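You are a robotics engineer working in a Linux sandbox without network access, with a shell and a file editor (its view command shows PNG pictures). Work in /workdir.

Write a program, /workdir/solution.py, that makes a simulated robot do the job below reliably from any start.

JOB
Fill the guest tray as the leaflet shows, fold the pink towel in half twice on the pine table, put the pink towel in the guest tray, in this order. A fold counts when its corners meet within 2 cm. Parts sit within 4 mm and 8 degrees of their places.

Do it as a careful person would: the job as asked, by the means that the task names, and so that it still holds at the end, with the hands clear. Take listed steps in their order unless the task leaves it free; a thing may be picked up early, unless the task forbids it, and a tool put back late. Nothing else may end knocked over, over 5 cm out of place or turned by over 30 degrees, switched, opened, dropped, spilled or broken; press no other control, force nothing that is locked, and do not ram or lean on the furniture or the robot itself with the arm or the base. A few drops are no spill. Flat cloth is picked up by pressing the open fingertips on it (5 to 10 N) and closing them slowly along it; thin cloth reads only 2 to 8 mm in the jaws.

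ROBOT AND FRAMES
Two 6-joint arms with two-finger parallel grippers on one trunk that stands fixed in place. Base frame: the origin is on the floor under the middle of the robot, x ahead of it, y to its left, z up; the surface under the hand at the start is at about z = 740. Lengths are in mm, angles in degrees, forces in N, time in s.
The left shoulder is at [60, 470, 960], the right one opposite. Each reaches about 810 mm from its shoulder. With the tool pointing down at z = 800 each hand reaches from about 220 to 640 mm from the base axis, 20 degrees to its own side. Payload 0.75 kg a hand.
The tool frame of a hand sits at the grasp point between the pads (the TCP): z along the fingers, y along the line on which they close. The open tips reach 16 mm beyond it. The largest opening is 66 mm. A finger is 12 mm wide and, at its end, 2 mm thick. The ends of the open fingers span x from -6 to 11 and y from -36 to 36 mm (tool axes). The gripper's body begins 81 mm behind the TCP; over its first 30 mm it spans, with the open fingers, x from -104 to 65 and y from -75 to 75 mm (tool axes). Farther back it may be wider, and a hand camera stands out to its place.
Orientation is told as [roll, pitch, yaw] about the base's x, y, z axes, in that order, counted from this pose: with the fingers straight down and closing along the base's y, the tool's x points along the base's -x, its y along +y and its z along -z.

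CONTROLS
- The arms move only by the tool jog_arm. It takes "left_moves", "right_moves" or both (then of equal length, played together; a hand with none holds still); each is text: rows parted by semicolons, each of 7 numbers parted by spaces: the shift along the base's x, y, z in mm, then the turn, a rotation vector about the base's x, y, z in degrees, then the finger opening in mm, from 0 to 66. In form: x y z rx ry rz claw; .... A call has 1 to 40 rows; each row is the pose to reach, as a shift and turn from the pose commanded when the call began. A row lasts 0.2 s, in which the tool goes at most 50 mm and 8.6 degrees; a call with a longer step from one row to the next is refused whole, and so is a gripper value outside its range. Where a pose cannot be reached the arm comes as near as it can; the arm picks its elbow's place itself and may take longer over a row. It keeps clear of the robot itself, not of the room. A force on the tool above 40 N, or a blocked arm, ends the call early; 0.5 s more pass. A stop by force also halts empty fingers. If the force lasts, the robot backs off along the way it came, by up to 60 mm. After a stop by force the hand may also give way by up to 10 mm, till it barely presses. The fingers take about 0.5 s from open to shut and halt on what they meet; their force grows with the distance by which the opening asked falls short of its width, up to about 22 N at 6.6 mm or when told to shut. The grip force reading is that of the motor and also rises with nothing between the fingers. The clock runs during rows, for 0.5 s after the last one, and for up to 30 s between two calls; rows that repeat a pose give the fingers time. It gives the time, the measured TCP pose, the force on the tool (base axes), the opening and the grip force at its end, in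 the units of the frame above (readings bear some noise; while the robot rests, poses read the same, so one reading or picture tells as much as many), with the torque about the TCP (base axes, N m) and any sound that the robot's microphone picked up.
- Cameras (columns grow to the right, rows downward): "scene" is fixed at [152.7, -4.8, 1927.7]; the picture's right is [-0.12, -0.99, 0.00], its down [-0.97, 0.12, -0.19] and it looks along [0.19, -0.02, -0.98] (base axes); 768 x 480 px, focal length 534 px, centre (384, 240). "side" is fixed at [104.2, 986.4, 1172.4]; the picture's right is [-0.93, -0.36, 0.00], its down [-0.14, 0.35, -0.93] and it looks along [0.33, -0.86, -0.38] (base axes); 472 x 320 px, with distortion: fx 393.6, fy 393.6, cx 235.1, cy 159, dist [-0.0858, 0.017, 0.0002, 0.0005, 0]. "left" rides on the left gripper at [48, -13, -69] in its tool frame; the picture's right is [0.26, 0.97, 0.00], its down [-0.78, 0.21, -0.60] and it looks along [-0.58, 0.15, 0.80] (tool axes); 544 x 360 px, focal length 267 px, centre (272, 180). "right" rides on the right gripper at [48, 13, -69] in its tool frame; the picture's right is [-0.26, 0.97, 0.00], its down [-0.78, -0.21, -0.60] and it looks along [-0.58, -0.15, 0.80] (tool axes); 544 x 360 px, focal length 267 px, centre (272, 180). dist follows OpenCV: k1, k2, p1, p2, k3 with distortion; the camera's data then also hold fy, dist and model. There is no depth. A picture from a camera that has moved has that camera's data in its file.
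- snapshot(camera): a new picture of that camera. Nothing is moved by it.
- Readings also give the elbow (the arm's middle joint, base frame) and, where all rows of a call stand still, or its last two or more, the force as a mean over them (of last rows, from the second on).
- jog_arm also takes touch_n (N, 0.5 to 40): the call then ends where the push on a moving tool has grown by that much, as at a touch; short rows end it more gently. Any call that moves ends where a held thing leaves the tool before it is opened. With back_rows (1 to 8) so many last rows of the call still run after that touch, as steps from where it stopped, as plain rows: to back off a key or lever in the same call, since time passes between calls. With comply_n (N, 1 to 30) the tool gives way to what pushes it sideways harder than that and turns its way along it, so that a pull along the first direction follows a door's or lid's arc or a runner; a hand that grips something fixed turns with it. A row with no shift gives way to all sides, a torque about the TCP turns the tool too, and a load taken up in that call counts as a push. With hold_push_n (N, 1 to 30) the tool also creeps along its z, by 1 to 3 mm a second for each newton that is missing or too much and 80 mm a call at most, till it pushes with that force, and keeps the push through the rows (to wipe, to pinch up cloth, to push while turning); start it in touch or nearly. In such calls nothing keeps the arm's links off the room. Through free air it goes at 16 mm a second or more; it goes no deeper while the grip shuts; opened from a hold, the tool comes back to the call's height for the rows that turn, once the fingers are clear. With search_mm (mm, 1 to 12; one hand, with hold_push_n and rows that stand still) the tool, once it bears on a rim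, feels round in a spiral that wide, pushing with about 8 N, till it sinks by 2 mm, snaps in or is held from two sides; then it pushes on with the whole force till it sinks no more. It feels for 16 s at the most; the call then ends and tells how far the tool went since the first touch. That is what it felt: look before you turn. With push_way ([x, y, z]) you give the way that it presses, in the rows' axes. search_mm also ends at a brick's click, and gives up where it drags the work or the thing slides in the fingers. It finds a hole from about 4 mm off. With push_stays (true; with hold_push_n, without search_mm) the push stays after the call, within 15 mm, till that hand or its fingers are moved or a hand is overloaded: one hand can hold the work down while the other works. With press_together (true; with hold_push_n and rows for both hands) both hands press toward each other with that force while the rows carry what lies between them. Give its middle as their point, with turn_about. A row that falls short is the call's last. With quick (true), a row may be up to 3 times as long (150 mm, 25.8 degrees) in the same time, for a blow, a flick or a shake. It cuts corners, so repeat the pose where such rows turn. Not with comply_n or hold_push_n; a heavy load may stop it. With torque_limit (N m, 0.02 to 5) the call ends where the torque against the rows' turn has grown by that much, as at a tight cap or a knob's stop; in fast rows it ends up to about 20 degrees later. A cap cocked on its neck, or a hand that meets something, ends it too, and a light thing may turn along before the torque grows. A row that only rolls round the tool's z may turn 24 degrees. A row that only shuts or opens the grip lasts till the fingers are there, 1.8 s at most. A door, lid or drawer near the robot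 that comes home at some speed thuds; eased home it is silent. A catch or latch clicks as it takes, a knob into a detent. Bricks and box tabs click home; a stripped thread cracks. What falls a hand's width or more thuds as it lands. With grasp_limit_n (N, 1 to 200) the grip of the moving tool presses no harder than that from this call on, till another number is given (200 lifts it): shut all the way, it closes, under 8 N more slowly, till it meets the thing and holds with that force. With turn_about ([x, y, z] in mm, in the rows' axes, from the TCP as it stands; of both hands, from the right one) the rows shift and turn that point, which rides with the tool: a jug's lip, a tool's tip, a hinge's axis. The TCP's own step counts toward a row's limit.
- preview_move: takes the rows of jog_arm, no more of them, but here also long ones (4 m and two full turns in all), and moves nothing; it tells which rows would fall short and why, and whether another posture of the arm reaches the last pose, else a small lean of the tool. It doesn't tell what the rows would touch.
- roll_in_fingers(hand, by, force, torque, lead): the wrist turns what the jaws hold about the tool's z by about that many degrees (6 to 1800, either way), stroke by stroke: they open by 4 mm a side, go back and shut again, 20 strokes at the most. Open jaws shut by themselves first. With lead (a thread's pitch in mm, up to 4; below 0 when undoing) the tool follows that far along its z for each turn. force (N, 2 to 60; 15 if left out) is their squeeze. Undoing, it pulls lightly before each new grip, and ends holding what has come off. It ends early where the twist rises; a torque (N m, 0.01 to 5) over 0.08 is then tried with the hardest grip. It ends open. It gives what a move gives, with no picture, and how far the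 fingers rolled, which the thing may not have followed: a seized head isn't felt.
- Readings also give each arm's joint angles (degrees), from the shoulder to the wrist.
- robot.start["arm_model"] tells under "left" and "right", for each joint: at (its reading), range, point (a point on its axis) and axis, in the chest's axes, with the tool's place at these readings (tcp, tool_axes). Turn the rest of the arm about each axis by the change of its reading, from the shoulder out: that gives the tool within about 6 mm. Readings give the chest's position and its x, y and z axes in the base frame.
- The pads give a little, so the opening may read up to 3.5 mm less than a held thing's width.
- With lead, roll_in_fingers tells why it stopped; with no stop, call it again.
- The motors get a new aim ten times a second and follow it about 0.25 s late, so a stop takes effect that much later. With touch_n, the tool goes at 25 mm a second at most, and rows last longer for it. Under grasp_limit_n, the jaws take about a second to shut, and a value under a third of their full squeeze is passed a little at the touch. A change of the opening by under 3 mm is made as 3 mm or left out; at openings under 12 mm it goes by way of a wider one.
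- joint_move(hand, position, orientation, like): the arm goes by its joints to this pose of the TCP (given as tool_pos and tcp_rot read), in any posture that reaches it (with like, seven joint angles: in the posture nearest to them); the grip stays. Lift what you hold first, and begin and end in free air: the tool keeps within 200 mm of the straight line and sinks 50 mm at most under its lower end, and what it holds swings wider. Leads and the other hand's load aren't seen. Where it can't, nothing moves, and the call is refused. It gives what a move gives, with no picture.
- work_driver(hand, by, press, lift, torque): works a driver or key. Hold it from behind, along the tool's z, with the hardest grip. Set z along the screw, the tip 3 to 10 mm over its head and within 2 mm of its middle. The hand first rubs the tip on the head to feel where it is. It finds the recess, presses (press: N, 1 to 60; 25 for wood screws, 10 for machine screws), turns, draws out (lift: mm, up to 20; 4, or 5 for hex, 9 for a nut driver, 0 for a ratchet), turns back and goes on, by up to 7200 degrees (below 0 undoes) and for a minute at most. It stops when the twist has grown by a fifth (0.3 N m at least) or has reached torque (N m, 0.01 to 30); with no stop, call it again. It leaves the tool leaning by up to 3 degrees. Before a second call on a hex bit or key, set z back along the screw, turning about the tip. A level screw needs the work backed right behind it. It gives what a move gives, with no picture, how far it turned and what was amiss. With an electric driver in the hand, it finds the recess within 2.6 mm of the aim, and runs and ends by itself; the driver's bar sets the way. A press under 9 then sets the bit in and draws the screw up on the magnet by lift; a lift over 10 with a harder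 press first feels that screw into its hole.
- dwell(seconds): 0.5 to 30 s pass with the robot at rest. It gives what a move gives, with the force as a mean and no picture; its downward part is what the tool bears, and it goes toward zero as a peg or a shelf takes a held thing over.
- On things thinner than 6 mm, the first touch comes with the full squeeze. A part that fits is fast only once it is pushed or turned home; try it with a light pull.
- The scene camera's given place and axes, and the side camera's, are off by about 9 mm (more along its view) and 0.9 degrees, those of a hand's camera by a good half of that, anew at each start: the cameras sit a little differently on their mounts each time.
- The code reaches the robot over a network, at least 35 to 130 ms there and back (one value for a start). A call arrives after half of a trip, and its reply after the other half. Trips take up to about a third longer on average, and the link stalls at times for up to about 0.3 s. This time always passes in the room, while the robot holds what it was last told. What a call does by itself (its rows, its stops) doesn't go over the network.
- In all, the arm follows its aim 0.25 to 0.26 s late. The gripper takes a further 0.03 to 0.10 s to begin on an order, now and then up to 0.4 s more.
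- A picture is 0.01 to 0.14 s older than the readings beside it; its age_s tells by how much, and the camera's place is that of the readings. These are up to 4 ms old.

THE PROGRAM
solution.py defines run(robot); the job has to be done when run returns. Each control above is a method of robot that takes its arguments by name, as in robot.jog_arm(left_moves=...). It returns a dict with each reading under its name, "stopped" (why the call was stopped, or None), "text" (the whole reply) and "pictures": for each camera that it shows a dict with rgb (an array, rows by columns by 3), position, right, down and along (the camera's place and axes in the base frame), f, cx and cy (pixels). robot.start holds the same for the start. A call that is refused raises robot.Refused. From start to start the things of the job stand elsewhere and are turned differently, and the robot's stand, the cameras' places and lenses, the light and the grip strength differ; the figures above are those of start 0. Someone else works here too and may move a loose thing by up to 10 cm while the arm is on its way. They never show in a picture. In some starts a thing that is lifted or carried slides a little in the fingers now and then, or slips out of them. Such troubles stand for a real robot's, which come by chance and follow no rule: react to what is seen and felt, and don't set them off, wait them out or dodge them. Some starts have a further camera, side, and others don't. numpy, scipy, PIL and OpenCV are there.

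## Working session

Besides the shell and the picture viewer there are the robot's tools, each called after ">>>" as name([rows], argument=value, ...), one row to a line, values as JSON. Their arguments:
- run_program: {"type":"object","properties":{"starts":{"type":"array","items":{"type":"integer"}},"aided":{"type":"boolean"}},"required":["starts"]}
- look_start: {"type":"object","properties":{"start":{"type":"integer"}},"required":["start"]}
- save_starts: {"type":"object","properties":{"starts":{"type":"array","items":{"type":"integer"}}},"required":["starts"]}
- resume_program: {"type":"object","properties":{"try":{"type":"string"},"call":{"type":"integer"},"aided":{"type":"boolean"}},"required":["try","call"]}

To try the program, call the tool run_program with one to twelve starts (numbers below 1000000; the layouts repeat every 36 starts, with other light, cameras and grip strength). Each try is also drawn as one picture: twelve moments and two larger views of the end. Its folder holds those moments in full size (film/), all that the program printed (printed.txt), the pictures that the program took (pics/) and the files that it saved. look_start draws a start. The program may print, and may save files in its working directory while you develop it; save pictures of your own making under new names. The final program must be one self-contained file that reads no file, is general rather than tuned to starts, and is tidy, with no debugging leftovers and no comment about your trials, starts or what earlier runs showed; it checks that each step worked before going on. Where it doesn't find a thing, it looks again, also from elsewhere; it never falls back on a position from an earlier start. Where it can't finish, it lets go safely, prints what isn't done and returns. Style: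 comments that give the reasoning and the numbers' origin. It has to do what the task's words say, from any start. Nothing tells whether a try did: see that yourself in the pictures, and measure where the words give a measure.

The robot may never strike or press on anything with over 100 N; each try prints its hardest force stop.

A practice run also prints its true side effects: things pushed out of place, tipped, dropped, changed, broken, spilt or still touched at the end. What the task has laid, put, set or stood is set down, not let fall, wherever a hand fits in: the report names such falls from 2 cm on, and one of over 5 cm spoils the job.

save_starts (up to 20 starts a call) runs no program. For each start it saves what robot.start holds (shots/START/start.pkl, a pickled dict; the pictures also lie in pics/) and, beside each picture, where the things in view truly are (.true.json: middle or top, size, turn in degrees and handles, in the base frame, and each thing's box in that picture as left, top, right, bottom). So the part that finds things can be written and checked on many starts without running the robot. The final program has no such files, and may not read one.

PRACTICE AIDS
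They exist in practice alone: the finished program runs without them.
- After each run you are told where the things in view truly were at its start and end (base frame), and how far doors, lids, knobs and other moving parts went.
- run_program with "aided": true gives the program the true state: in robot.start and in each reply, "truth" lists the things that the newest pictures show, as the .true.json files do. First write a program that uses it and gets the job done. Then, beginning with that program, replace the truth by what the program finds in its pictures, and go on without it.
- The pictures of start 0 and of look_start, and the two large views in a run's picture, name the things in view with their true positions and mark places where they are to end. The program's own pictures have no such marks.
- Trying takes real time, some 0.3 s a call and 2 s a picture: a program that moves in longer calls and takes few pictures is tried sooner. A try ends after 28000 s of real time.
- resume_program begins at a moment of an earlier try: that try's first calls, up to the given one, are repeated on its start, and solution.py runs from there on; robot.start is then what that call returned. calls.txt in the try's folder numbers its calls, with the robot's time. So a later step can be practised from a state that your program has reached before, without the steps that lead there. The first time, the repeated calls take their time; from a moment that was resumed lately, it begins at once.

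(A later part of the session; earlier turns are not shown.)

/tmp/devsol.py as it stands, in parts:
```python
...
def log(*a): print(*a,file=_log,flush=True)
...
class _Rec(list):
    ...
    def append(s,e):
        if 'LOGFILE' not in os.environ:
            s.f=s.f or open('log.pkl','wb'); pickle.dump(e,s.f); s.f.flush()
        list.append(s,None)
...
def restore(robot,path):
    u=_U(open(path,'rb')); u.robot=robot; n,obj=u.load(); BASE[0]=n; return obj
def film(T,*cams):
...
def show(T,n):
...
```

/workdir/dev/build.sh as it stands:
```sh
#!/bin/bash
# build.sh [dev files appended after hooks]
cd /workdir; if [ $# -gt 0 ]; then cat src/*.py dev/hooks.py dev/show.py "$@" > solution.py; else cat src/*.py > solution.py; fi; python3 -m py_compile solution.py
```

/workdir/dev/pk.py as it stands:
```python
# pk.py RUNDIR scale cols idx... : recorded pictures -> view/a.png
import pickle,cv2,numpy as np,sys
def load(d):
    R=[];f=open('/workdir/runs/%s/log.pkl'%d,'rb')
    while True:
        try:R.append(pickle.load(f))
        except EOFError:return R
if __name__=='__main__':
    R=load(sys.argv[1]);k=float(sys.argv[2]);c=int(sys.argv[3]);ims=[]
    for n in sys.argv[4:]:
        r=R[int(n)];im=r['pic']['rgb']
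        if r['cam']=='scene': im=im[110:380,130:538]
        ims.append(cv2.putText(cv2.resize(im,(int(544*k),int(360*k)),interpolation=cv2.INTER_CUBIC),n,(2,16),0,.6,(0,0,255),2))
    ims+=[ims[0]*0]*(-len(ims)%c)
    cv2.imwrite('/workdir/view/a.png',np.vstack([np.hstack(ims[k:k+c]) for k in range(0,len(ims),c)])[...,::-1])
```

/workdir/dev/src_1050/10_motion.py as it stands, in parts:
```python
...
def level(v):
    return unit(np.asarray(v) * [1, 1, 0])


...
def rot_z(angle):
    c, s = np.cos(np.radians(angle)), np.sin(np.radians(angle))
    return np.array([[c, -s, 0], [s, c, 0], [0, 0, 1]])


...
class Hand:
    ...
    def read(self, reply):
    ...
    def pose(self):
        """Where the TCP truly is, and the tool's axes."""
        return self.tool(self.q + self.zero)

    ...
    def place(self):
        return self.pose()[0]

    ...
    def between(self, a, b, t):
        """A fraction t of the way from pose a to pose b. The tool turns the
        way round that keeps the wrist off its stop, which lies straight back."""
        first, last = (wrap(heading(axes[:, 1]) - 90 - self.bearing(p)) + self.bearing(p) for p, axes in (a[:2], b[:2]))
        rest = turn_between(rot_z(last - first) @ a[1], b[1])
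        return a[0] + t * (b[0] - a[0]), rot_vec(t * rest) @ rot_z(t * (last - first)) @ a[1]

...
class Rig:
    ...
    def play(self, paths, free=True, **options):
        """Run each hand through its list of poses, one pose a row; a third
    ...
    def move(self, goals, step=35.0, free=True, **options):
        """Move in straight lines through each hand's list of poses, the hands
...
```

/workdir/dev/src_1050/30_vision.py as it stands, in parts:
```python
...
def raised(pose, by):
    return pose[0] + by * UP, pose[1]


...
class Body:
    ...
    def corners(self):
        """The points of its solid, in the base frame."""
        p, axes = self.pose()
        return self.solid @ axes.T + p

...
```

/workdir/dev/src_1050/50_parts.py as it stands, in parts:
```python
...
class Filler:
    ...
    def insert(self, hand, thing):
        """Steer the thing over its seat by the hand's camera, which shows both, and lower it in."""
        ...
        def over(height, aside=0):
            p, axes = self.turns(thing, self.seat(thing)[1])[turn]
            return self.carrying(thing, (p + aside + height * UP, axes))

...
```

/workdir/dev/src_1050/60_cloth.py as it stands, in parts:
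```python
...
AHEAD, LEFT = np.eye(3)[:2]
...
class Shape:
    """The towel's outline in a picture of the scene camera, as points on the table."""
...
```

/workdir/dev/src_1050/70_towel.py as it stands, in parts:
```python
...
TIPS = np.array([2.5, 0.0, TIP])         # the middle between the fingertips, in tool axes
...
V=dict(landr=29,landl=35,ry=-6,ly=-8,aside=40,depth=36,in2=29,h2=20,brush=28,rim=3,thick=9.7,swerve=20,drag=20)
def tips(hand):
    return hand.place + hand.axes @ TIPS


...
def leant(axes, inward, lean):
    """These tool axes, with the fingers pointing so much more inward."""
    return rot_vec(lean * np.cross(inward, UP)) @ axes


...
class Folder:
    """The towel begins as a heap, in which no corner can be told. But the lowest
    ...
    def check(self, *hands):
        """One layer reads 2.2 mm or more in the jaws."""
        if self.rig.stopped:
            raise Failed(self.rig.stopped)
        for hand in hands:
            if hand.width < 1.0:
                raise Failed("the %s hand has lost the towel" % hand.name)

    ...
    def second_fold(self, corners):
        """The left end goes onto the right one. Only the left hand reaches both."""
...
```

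View /workdir/view/a.png

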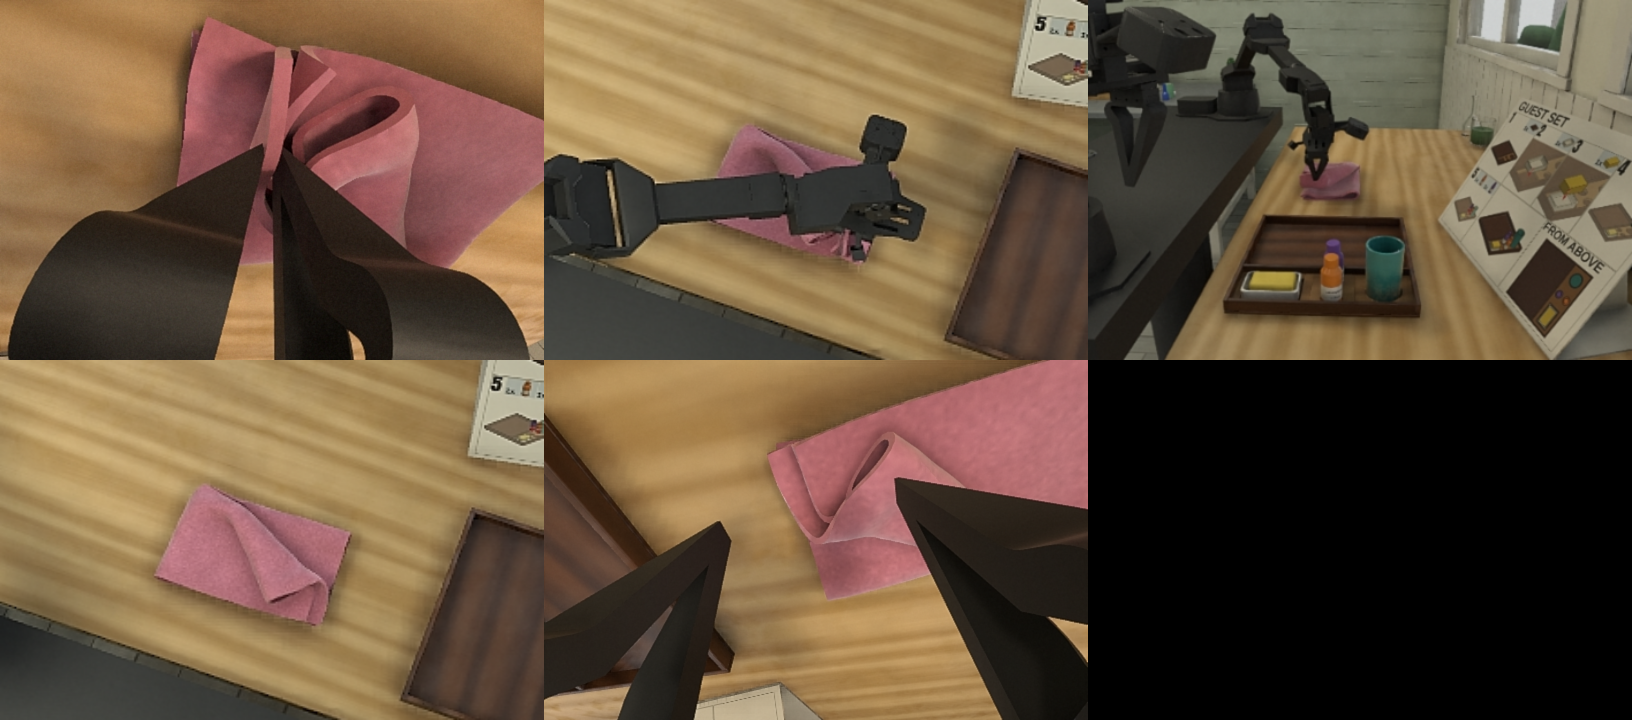

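```bash
cd /workdir; cat > dev/exp35.py <<'EOF'
MEET=99
N=int(os.getcwd().split('/')[-1][:3]) if 'start' in os.getcwd() else 88
V.update(n=14,lead=0,yaw=0,H=150,quick=False,in2=29,peak=1,sway=0)
VARS={90:dict(n=7,quick=True),91:dict(yaw=-35,peak=1.5),92:dict(aside=47),93:dict(sway=40)}
CK={192:'087_start192/ck_fold1_2'}
V.update(VARS.get(N,{}))
def turn_over(self,hand,goal):
    start,path=tips(hand),[]; way=level(goal[0]-start)
    for t in np.linspace(0,1,V['n']+1)[1:]:
        done=(1-np.cos(np.pi*t))/4+t/2; s=np.sin(np.pi*t**V['peak'])
        axes=rot_z(V['yaw']*s)@leant(hand.between(hand.pose(),goal,done)[1],-way,V['lead']*s*s)
        path.append(over(start+done*(goal[0]+goal[1]@TIPS-start)+V['sway']*s*AHEAD,axes,V['H']*np.sin(np.pi*t)+20+16*t))
    self.rig.play({hand:path},False,**({'quick':True} if V['quick'] else {}))
    self.check(hand); film(self.table,'left')
Folder.turn_over=turn_over
def stk(F,hand,corner,axes=None):
    if corner.place[1]>200: corner.place=np.array([313.,423,740]); return np.array([corner.place+[-4,19,0]]*3+[corner.place])-[-4,19,0]*np.ones((4,1))
    return np.array([[318.,-12,740]]*4)
Folder.stack=stk
def checkpoint(*a): pass
@guarded
def run(robot):
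    s=int(os.getcwd().split('start')[-1]); log('TRIAL',VARS.get(N,{}))
    F=restore(robot,'/workdir/runs/%s.pkl'%CK[s])
    F.second_fold(Shape(F.world.scene).corners(12))
    L=F.rig.left; F.rig.move({L:[raised(L.pose(),70)]},50); film(F.table,'left'); show(F.table,'END')
EOF
dev/build.sh dev/exp35.py
```

```text
(no output)
```

>>> resume_program(try="087_start192", call=397, aided=true)

```text
start 192: the program ran to its end; ended at 611 s after 12 calls; force stops 0; side effects: none; picture: runs/090_start192/film.png
truly, at the start (base frame, mm): soap dish middle [312.0, 226.0, 750.0], turned 83.0 degrees; guest soap middle [443.0, 241.0, 752.0], turned 177.0 degrees; tumbler middle [329.0, 445.0, 784.0], turned 156.0 degrees; guest lotion middle [571.0, 270.0, 780.0], turned 135.0 degrees; guest shampoo middle [536.0, 478.0, 780.0], turned 159.0 degrees; pink towel middle [471.0, 81.0, 762.0], its own corners [[363.0, 92.0, 743.0], [439.0, 12.0, 743.0], [592.0, -51.0, 743.0], [380.0, 84.0, 805.0]], 26% lying open; pine table top [565.0, 0.0, 740.0], turned -90.0 degrees; guest tray top [395.0, -238.0, 745.0], turned -90.0 degrees; guest tray middle [395.0, -285.0, 752.0], turned -90.0 degrees
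truly, at the end (base frame, mm): soap dish middle [316.0, -381.0, 755.0], turned -89.0 degrees; guest soap middle [319.0, -382.0, 761.0], turned 91.0 degrees; tumbler middle [484.0, -381.0, 789.0], turned 58.0 degrees; guest lotion middle [408.0, -360.0, 784.0], turned 97.0 degrees; guest shampoo middle [407.0, -403.0, 784.0], turned 30.0 degrees; pink towel middle [375.0, 105.0, 754.0], its own corners [[313.0, -4.0, 748.0], [321.0, -8.0, 745.0], [321.0, 13.0, 765.0], [323.0, -3.0, 763.0]], 27% lying open; pine table top [565.0, 0.0, 740.0], turned -90.0 degrees; guest tray top [395.0, -238.0, 745.0], turned -90.0 degrees; guest tray middle [395.0, -285.0, 752.0], turned -90.0 degrees
```

```bash
cd /workdir; cat runs/090*/log.txt | cut -c1-200; python3 dev/pk.py 090_start192 1 3 0 1 2
```

```text
TRIAL {'n': 7, 'quick': True}
  SEEN1 6 [[-5,3]] 
  plan left cost 8 [(14, [2, 19, 134, 29, 29, -25]), (10, [59, 60, 48, -4, 79, 64])]
  SEEN1 19 [[0,0],[0,0],[4,-19]] 
  plan left cost 8 [(14, [1, 19, 134, 29, 29, -25]), (10, [59, 60, 50, -4, 78, 64])]
  closed [(8.0, 33, 5)]
FILM 0 t605 ([[314, -7, 748], [320, -11, 746], [319, 21, 785], [318, 11, 790]], 0.26) L [359.  17. 793.] 4.0 R [ 231. -628. 1020.] 44.0
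  landed [ 0.9 -0.9  1.9] 4.0
FILM 1 t611 ([[313, -4, 748], [321, -8, 745], [321, 13, 765], [323, -3, 763]], 0.27) L [366. -42. 917.] 44.5 R [ 231. -628. 1021.] 44.0
FILM 2 t611 ([[313, -4, 748], [321, -8, 745], [321, 13, 765], [323, -3, 763]], 0.27) L [366. -42. 917.] 44.5 R [ 231. -628. 1021.] 44.0
END t611 open 0.27 stack [321, -8, 745] [[-8, 4, 3], [2, 5, 18], [0, 21, 20]] max 21 [44.5, 44.0]
```

View /workdir/view/a.png

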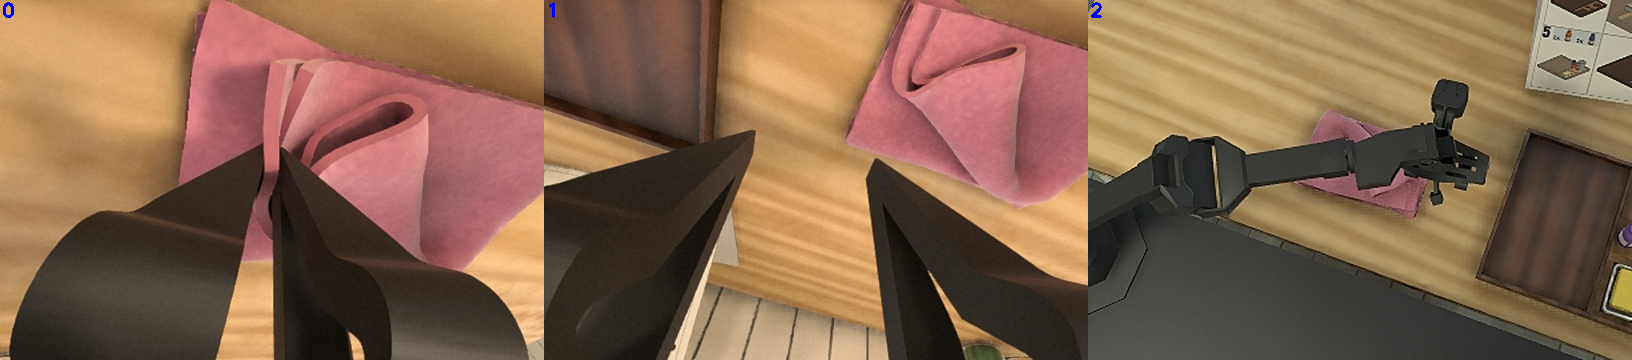

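>>> resume_program(try="087_start192", call=397, aided=true)

```text
start 192: the program ran to its end; ended at 613 s after 12 calls; force stops 0; side effects: none; picture: runs/091_start192/film.png
truly, at the start (base frame, mm): soap dish middle [312.0, 226.0, 750.0], turned 83.0 degrees; guest soap middle [443.0, 241.0, 752.0], turned 177.0 degrees; tumbler middle [329.0, 445.0, 784.0], turned 156.0 degrees; guest lotion middle [571.0, 270.0, 780.0], turned 135.0 degrees; guest shampoo middle [536.0, 478.0, 780.0], turned 159.0 degrees; pink towel middle [471.0, 81.0, 762.0], its own corners [[363.0, 92.0, 743.0], [439.0, 12.0, 743.0], [592.0, -51.0, 743.0], [380.0, 84.0, 805.0]], 26% lying open; pine table top [565.0, 0.0, 740.0], turned -90.0 degrees; guest tray top [395.0, -238.0, 745.0], turned -90.0 degrees; guest tray middle [395.0, -285.0, 752.0], turned -90.0 degrees
truly, at the end (base frame, mm): soap dish middle [316.0, -381.0, 755.0], turned -89.0 degrees; guest soap middle [319.0, -382.0, 761.0], turned 91.0 degrees; tumbler middle [484.0, -381.0, 789.0], turned 58.0 degrees; guest lotion middle [408.0, -360.0, 784.0], turned 97.0 degrees; guest shampoo middle [407.0, -403.0, 784.0], turned 30.0 degrees; pink towel middle [375.0, 104.0, 754.0], its own corners [[312.0, -4.0, 747.0], [319.0, -8.0, 744.0], [320.0, 11.0, 767.0], [319.0, -4.0, 761.0]], 27% lying open; pine table top [565.0, 0.0, 740.0], turned -90.0 degrees; guest tray top [395.0, -238.0, 745.0], turned -90.0 degrees; guest tray middle [395.0, -285.0, 752.0], turned -90.0 degrees
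```

>>> resume_program(try="087_start192", call=397, aided=true)

```text
start 192: the program ran to its end; ended at 613 s after 12 calls; force stops 0; side effects: none; picture: runs/092_start192/film.png
truly, at the start (base frame, mm): soap dish middle [312.0, 226.0, 750.0], turned 83.0 degrees; guest soap middle [443.0, 241.0, 752.0], turned 177.0 degrees; tumbler middle [329.0, 445.0, 784.0], turned 156.0 degrees; guest lotion middle [571.0, 270.0, 780.0], turned 135.0 degrees; guest shampoo middle [536.0, 478.0, 780.0], turned 159.0 degrees; pink towel middle [471.0, 81.0, 762.0], its own corners [[363.0, 92.0, 743.0], [439.0, 12.0, 743.0], [592.0, -51.0, 743.0], [380.0, 84.0, 805.0]], 26% lying open; pine table top [565.0, 0.0, 740.0], turned -90.0 degrees; guest tray top [395.0, -238.0, 745.0], turned -90.0 degrees; guest tray middle [395.0, -285.0, 752.0], turned -90.0 degrees
truly, at the end (base frame, mm): soap dish middle [316.0, -381.0, 755.0], turned -89.0 degrees; guest soap middle [319.0, -382.0, 761.0], turned 91.0 degrees; tumbler middle [484.0, -381.0, 789.0], turned 58.0 degrees; guest lotion middle [408.0, -360.0, 784.0], turned 97.0 degrees; guest shampoo middle [407.0, -403.0, 784.0], turned 30.0 degrees; pink towel middle [376.0, 104.0, 754.0], its own corners [[311.0, -3.0, 748.0], [320.0, -7.0, 744.0], [320.0, 9.0, 764.0], [321.0, -5.0, 762.0]], 27% lying open; pine table top [565.0, 0.0, 740.0], turned -90.0 degrees; guest tray top [395.0, -238.0, 745.0], turned -90.0 degrees; guest tray middle [395.0, -285.0, 752.0], turned -90.0 degrees
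```

>>> resume_program(try="087_start192", call=397, aided=true)

```text
start 192: the program ran to its end; ended at 612 s after 12 calls; force stops 0; side effects: none; picture: runs/093_start192/film.png
truly, at the start (base frame, mm): soap dish middle [312.0, 226.0, 750.0], turned 83.0 degrees; guest soap middle [443.0, 241.0, 752.0], turned 177.0 degrees; tumbler middle [329.0, 445.0, 784.0], turned 156.0 degrees; guest lotion middle [571.0, 270.0, 780.0], turned 135.0 degrees; guest shampoo middle [536.0, 478.0, 780.0], turned 159.0 degrees; pink towel middle [471.0, 81.0, 762.0], its own corners [[363.0, 92.0, 743.0], [439.0, 12.0, 743.0], [592.0, -51.0, 743.0], [380.0, 84.0, 805.0]], 26% lying open; pine table top [565.0, 0.0, 740.0], turned -90.0 degrees; guest tray top [395.0, -238.0, 745.0], turned -90.0 degrees; guest tray middle [395.0, -285.0, 752.0], turned -90.0 degrees
truly, at the end (base frame, mm): soap dish middle [316.0, -381.0, 755.0], turned -89.0 degrees; guest soap middle [319.0, -382.0, 761.0], turned 91.0 degrees; tumbler middle [484.0, -381.0, 789.0], turned 58.0 degrees; guest lotion middle [408.0, -360.0, 784.0], turned 97.0 degrees; guest shampoo middle [407.0, -403.0, 784.0], turned 30.0 degrees; pink towel middle [380.0, 102.0, 753.0], its own corners [[311.0, -7.0, 748.0], [320.0, -11.0, 745.0], [316.0, 17.0, 763.0], [318.0, -2.0, 758.0]], 27% lying open; pine table top [565.0, 0.0, 740.0], turned -90.0 degrees; guest tray top [395.0, -238.0, 745.0], turned -90.0 degrees; guest tray middle [395.0, -285.0, 752.0], turned -90.0 degrees
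```

```bash
cd /workdir; cat > dev/sw.py <<'EOF'
import sys,cv2,numpy as np,glob,os; sys.path.insert(0,'dev')
from pk import load
cols=[]
for n in sys.argv[1:]:
    d=os.path.basename(glob.glob('runs/%s_*'%n)[0]); R=[r for r in load(d) if r['cam']=='left'][-2:]
    L=open('runs/%s/log.txt'%d).read().split('\n'); print(d,L[0],[l for l in L if l.startswith('END')])
    cols.append(np.vstack([cv2.putText(r['pic']['rgb'].copy(),L[0][6:],(2,350),0,.5,(255,255,0),1) for r in R]))
cv2.imwrite('view/a.png',np.hstack(cols)[...,::-1])
EOF
python3 dev/sw.py 091 092 093
```

```text
091_start192 TRIAL {'yaw': -35, 'peak': 1.5} ['END t612 open 0.27 stack [319, -8, 744] [[-7, 4, 3], [0, 4, 17], [1, 19, 23]] max 19 [44.5, 44.0]']
092_start192 TRIAL {'aside': 47} ['END t612 open 0.27 stack [320, -7, 744] [[-9, 4, 4], [1, 2, 18], [0, 16, 20]] max 16 [43.5, 44.0]']
093_start192 TRIAL {'sway': 40} ['END t612 open 0.27 stack [320, -11, 745] [[-9, 4, 3], [-2, 9, 13], [-4, 28, 18]] max 28 [43.8, 44.0]']
```

View /workdir/view/a.png

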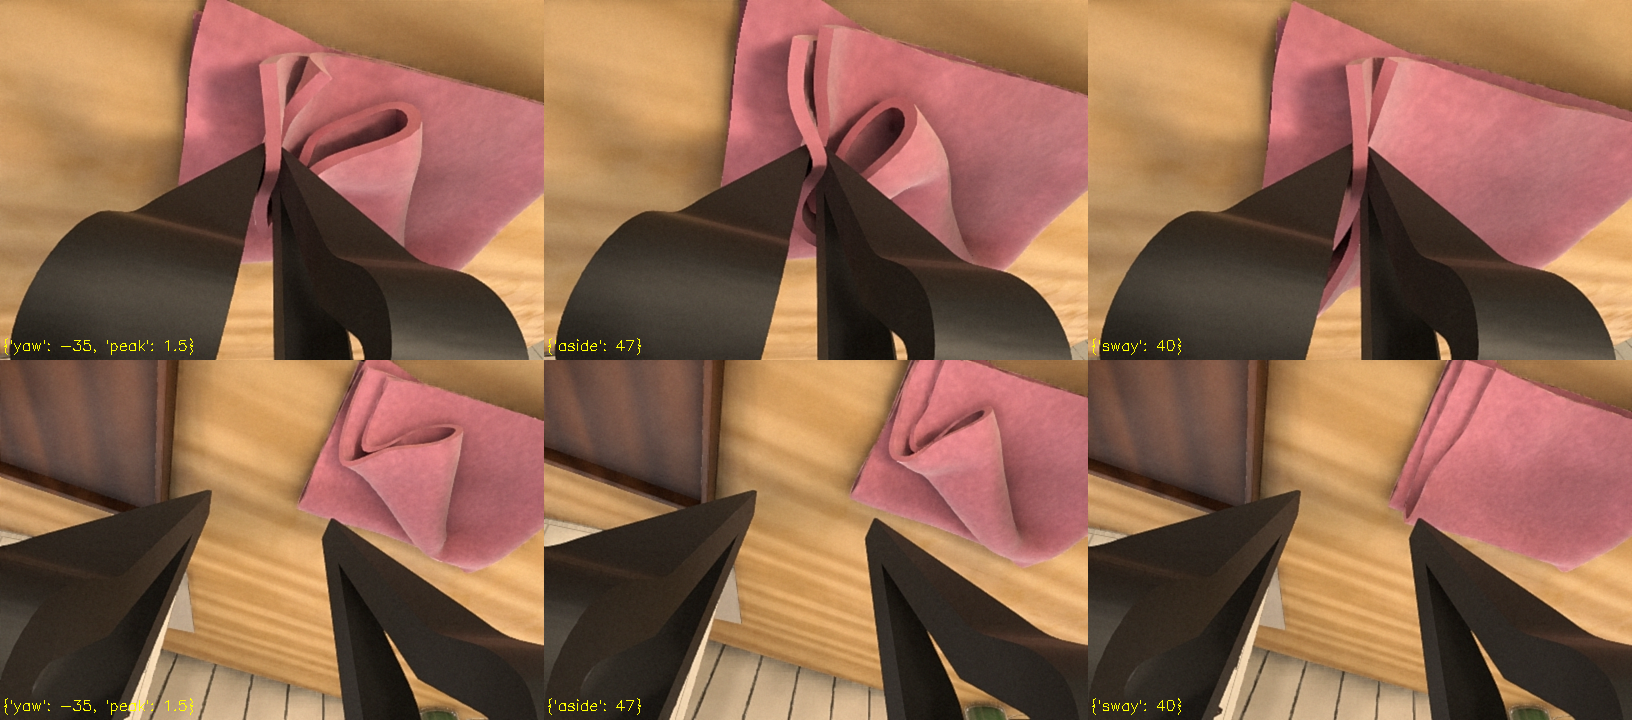

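```bash
cd /workdir; for n in 089 090 091 092 093; do grep -E "TRIAL|closed|FILM|landed" runs/${n}_*/log.txt | cut -c1-140; done; python3 dev/pk.py 093_start192 1.5 2 1 2; grep -h "  landed \[[^(]" runs/087*/log.txt | head -30
```

```text
TRIAL {}
  closed [(8.2, 33, 5)]
FILM 6 t622 ([[314, -7, 748], [320, -11, 746], [310, 30, 786], [310, 13, 794]], 0.27) L [352.  18. 795.] 4.2 R [ 227. -631. 1021.] 66.0
  landed [-0.4 -2.   5. ] 4.2
TRIAL {'n': 7, 'quick': True}
  closed [(8.0, 33, 5)]
FILM 0 t605 ([[314, -7, 748], [320, -11, 746], [319, 21, 785], [318, 11, 790]], 0.26) L [359.  17. 793.] 4.0 R [ 231. -628. 1020.] 44.0
  landed [ 0.9 -0.9  1.9] 4.0
FILM 1 t611 ([[313, -4, 748], [321, -8, 745], [321, 13, 765], [323, -3, 763]], 0.27) L [366. -42. 917.] 44.5 R [ 231. -628. 1021.] 44.0
FILM 2 t611 ([[313, -4, 748], [321, -8, 745], [321, 13, 765], [323, -3, 763]], 0.27) L [366. -42. 917.] 44.5 R [ 231. -628. 1021.] 44.0
TRIAL {'yaw': -35, 'peak': 1.5}
  closed [(8.0, 33, 5)]
FILM 0 t606 ([[314, -7, 747], [319, -11, 745], [318, 28, 785], [319, 10, 789]], 0.27) L [359.  18. 792.] 4.0 R [ 231. -628. 1021.] 44.0
  landed [ 1.2 -1.2  2.7] 4.0
FILM 1 t612 ([[312, -4, 747], [319, -8, 744], [320, 11, 767], [319, -4, 761]], 0.27) L [361. -42. 918.] 44.5 R [ 231. -628. 1021.] 44.0
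FILM 2 t612 ([[312, -4, 747], [319, -8, 744], [320, 11, 767], [319, -4, 761]], 0.27) L [361. -42. 918.] 44.5 R [ 231. -628. 1021.] 44.0
TRIAL {'aside': 47}
  closed [(8.2, 33, 5)]
FILM 0 t606 ([[312, -7, 746], [319, -11, 744], [317, 14, 775], [321, 6, 781]], 0.27) L [364.  18. 791.] 3.8 R [ 231. -628. 1021.] 44.0
  landed [ 0.2 -1.4  2.9] 4.0
FILM 1 t612 ([[311, -3, 748], [320, -7, 744], [320, 9, 764], [321, -5, 762]], 0.27) L [371. -42. 915.] 43.5 R [ 231. -628. 1021.] 44.0
FILM 2 t612 ([[311, -3, 748], [320, -7, 744], [320, 9, 764], [321, -5, 762]], 0.27) L [371. -42. 915.] 43.5 R [ 231. -628. 1021.] 44.0
TRIAL {'sway': 40}
  closed [(7.8, 33, 5)]
FILM 0 t606 ([[314, -7, 747], [320, -11, 745], [315, 22, 779], [318, 11, 786]], 0.26) L [356.  19. 791.] 3.8 R [ 231. -628. 1021.] 44.0
  landed [ 0.6 -1.1  0.6] 3.8
FILM 1 t612 ([[311, -7, 748], [320, -11, 745], [316, 17, 763], [318, -2, 758]], 0.27) L [364. -44. 916.] 43.8 R [ 231. -628. 1021.] 44.0
FILM 2 t612 ([[311, -7, 748], [320, -11, 745], [316, 17, 763], [318, -2, 758]], 0.27) L [364. -44. 916.] 43.8 R [ 231. -628. 1021.] 44.0
  landed [ 1.4 -1.3  2.9] 4.2
  landed [ 2.8 -4.   4.9] 4.4
  landed [ 1.2 -2.1  2.6] 4.6
  landed [ 2.7 -2.6  6.1] 4.7
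  landed [-1.2 -1.6  2.9] 4.3
  landed [-0.9 -2.6  5. ] 4.1
  landed [ 1.9 -2.2  3.3] 4.4
  landed [ 0.9 -0.7  3.4] 4.4
  landed [ 0.5 -3.5  6.1] 3.8
  landed [-0.1  0.5  4.9] 4.2
  landed [ 0.8 -3.1  2.7] 4.5
  landed [ 0.3 -2.9  5.2] 4.2
  landed [-1.8 -2.5  3.9] 4.7
  landed [-1.5 -0.1  0.3] 6.5
  landed [-0.3 -1.   1.5] 4.3
  landed [ 0.2 -0.5  4.6] 4.3
  landed [ 1.9 -3.2  5.2] 4.6
  landed [ 2.5 -2.   3.9] 4.0
  landed [ 1.  -1.3  0.6] 4.1
  landed [-0.7 -2.   3.3] 4.1
  landed [-0.4 -2.2  3.2] 4.1
  landed [ 0.6 -0.1  3. ] 4.1
  landed [-1.4 -1.1  1.9] 4.6
  landed [ 1.3 -1.5  1.8] 4.3
  landed [-1.1 -3.6  4. ] 4.8
  landed [ 1.9 -3.7  5.6] 4.4
  landed [ 2.6 -3.3  5. ] 4.2
```

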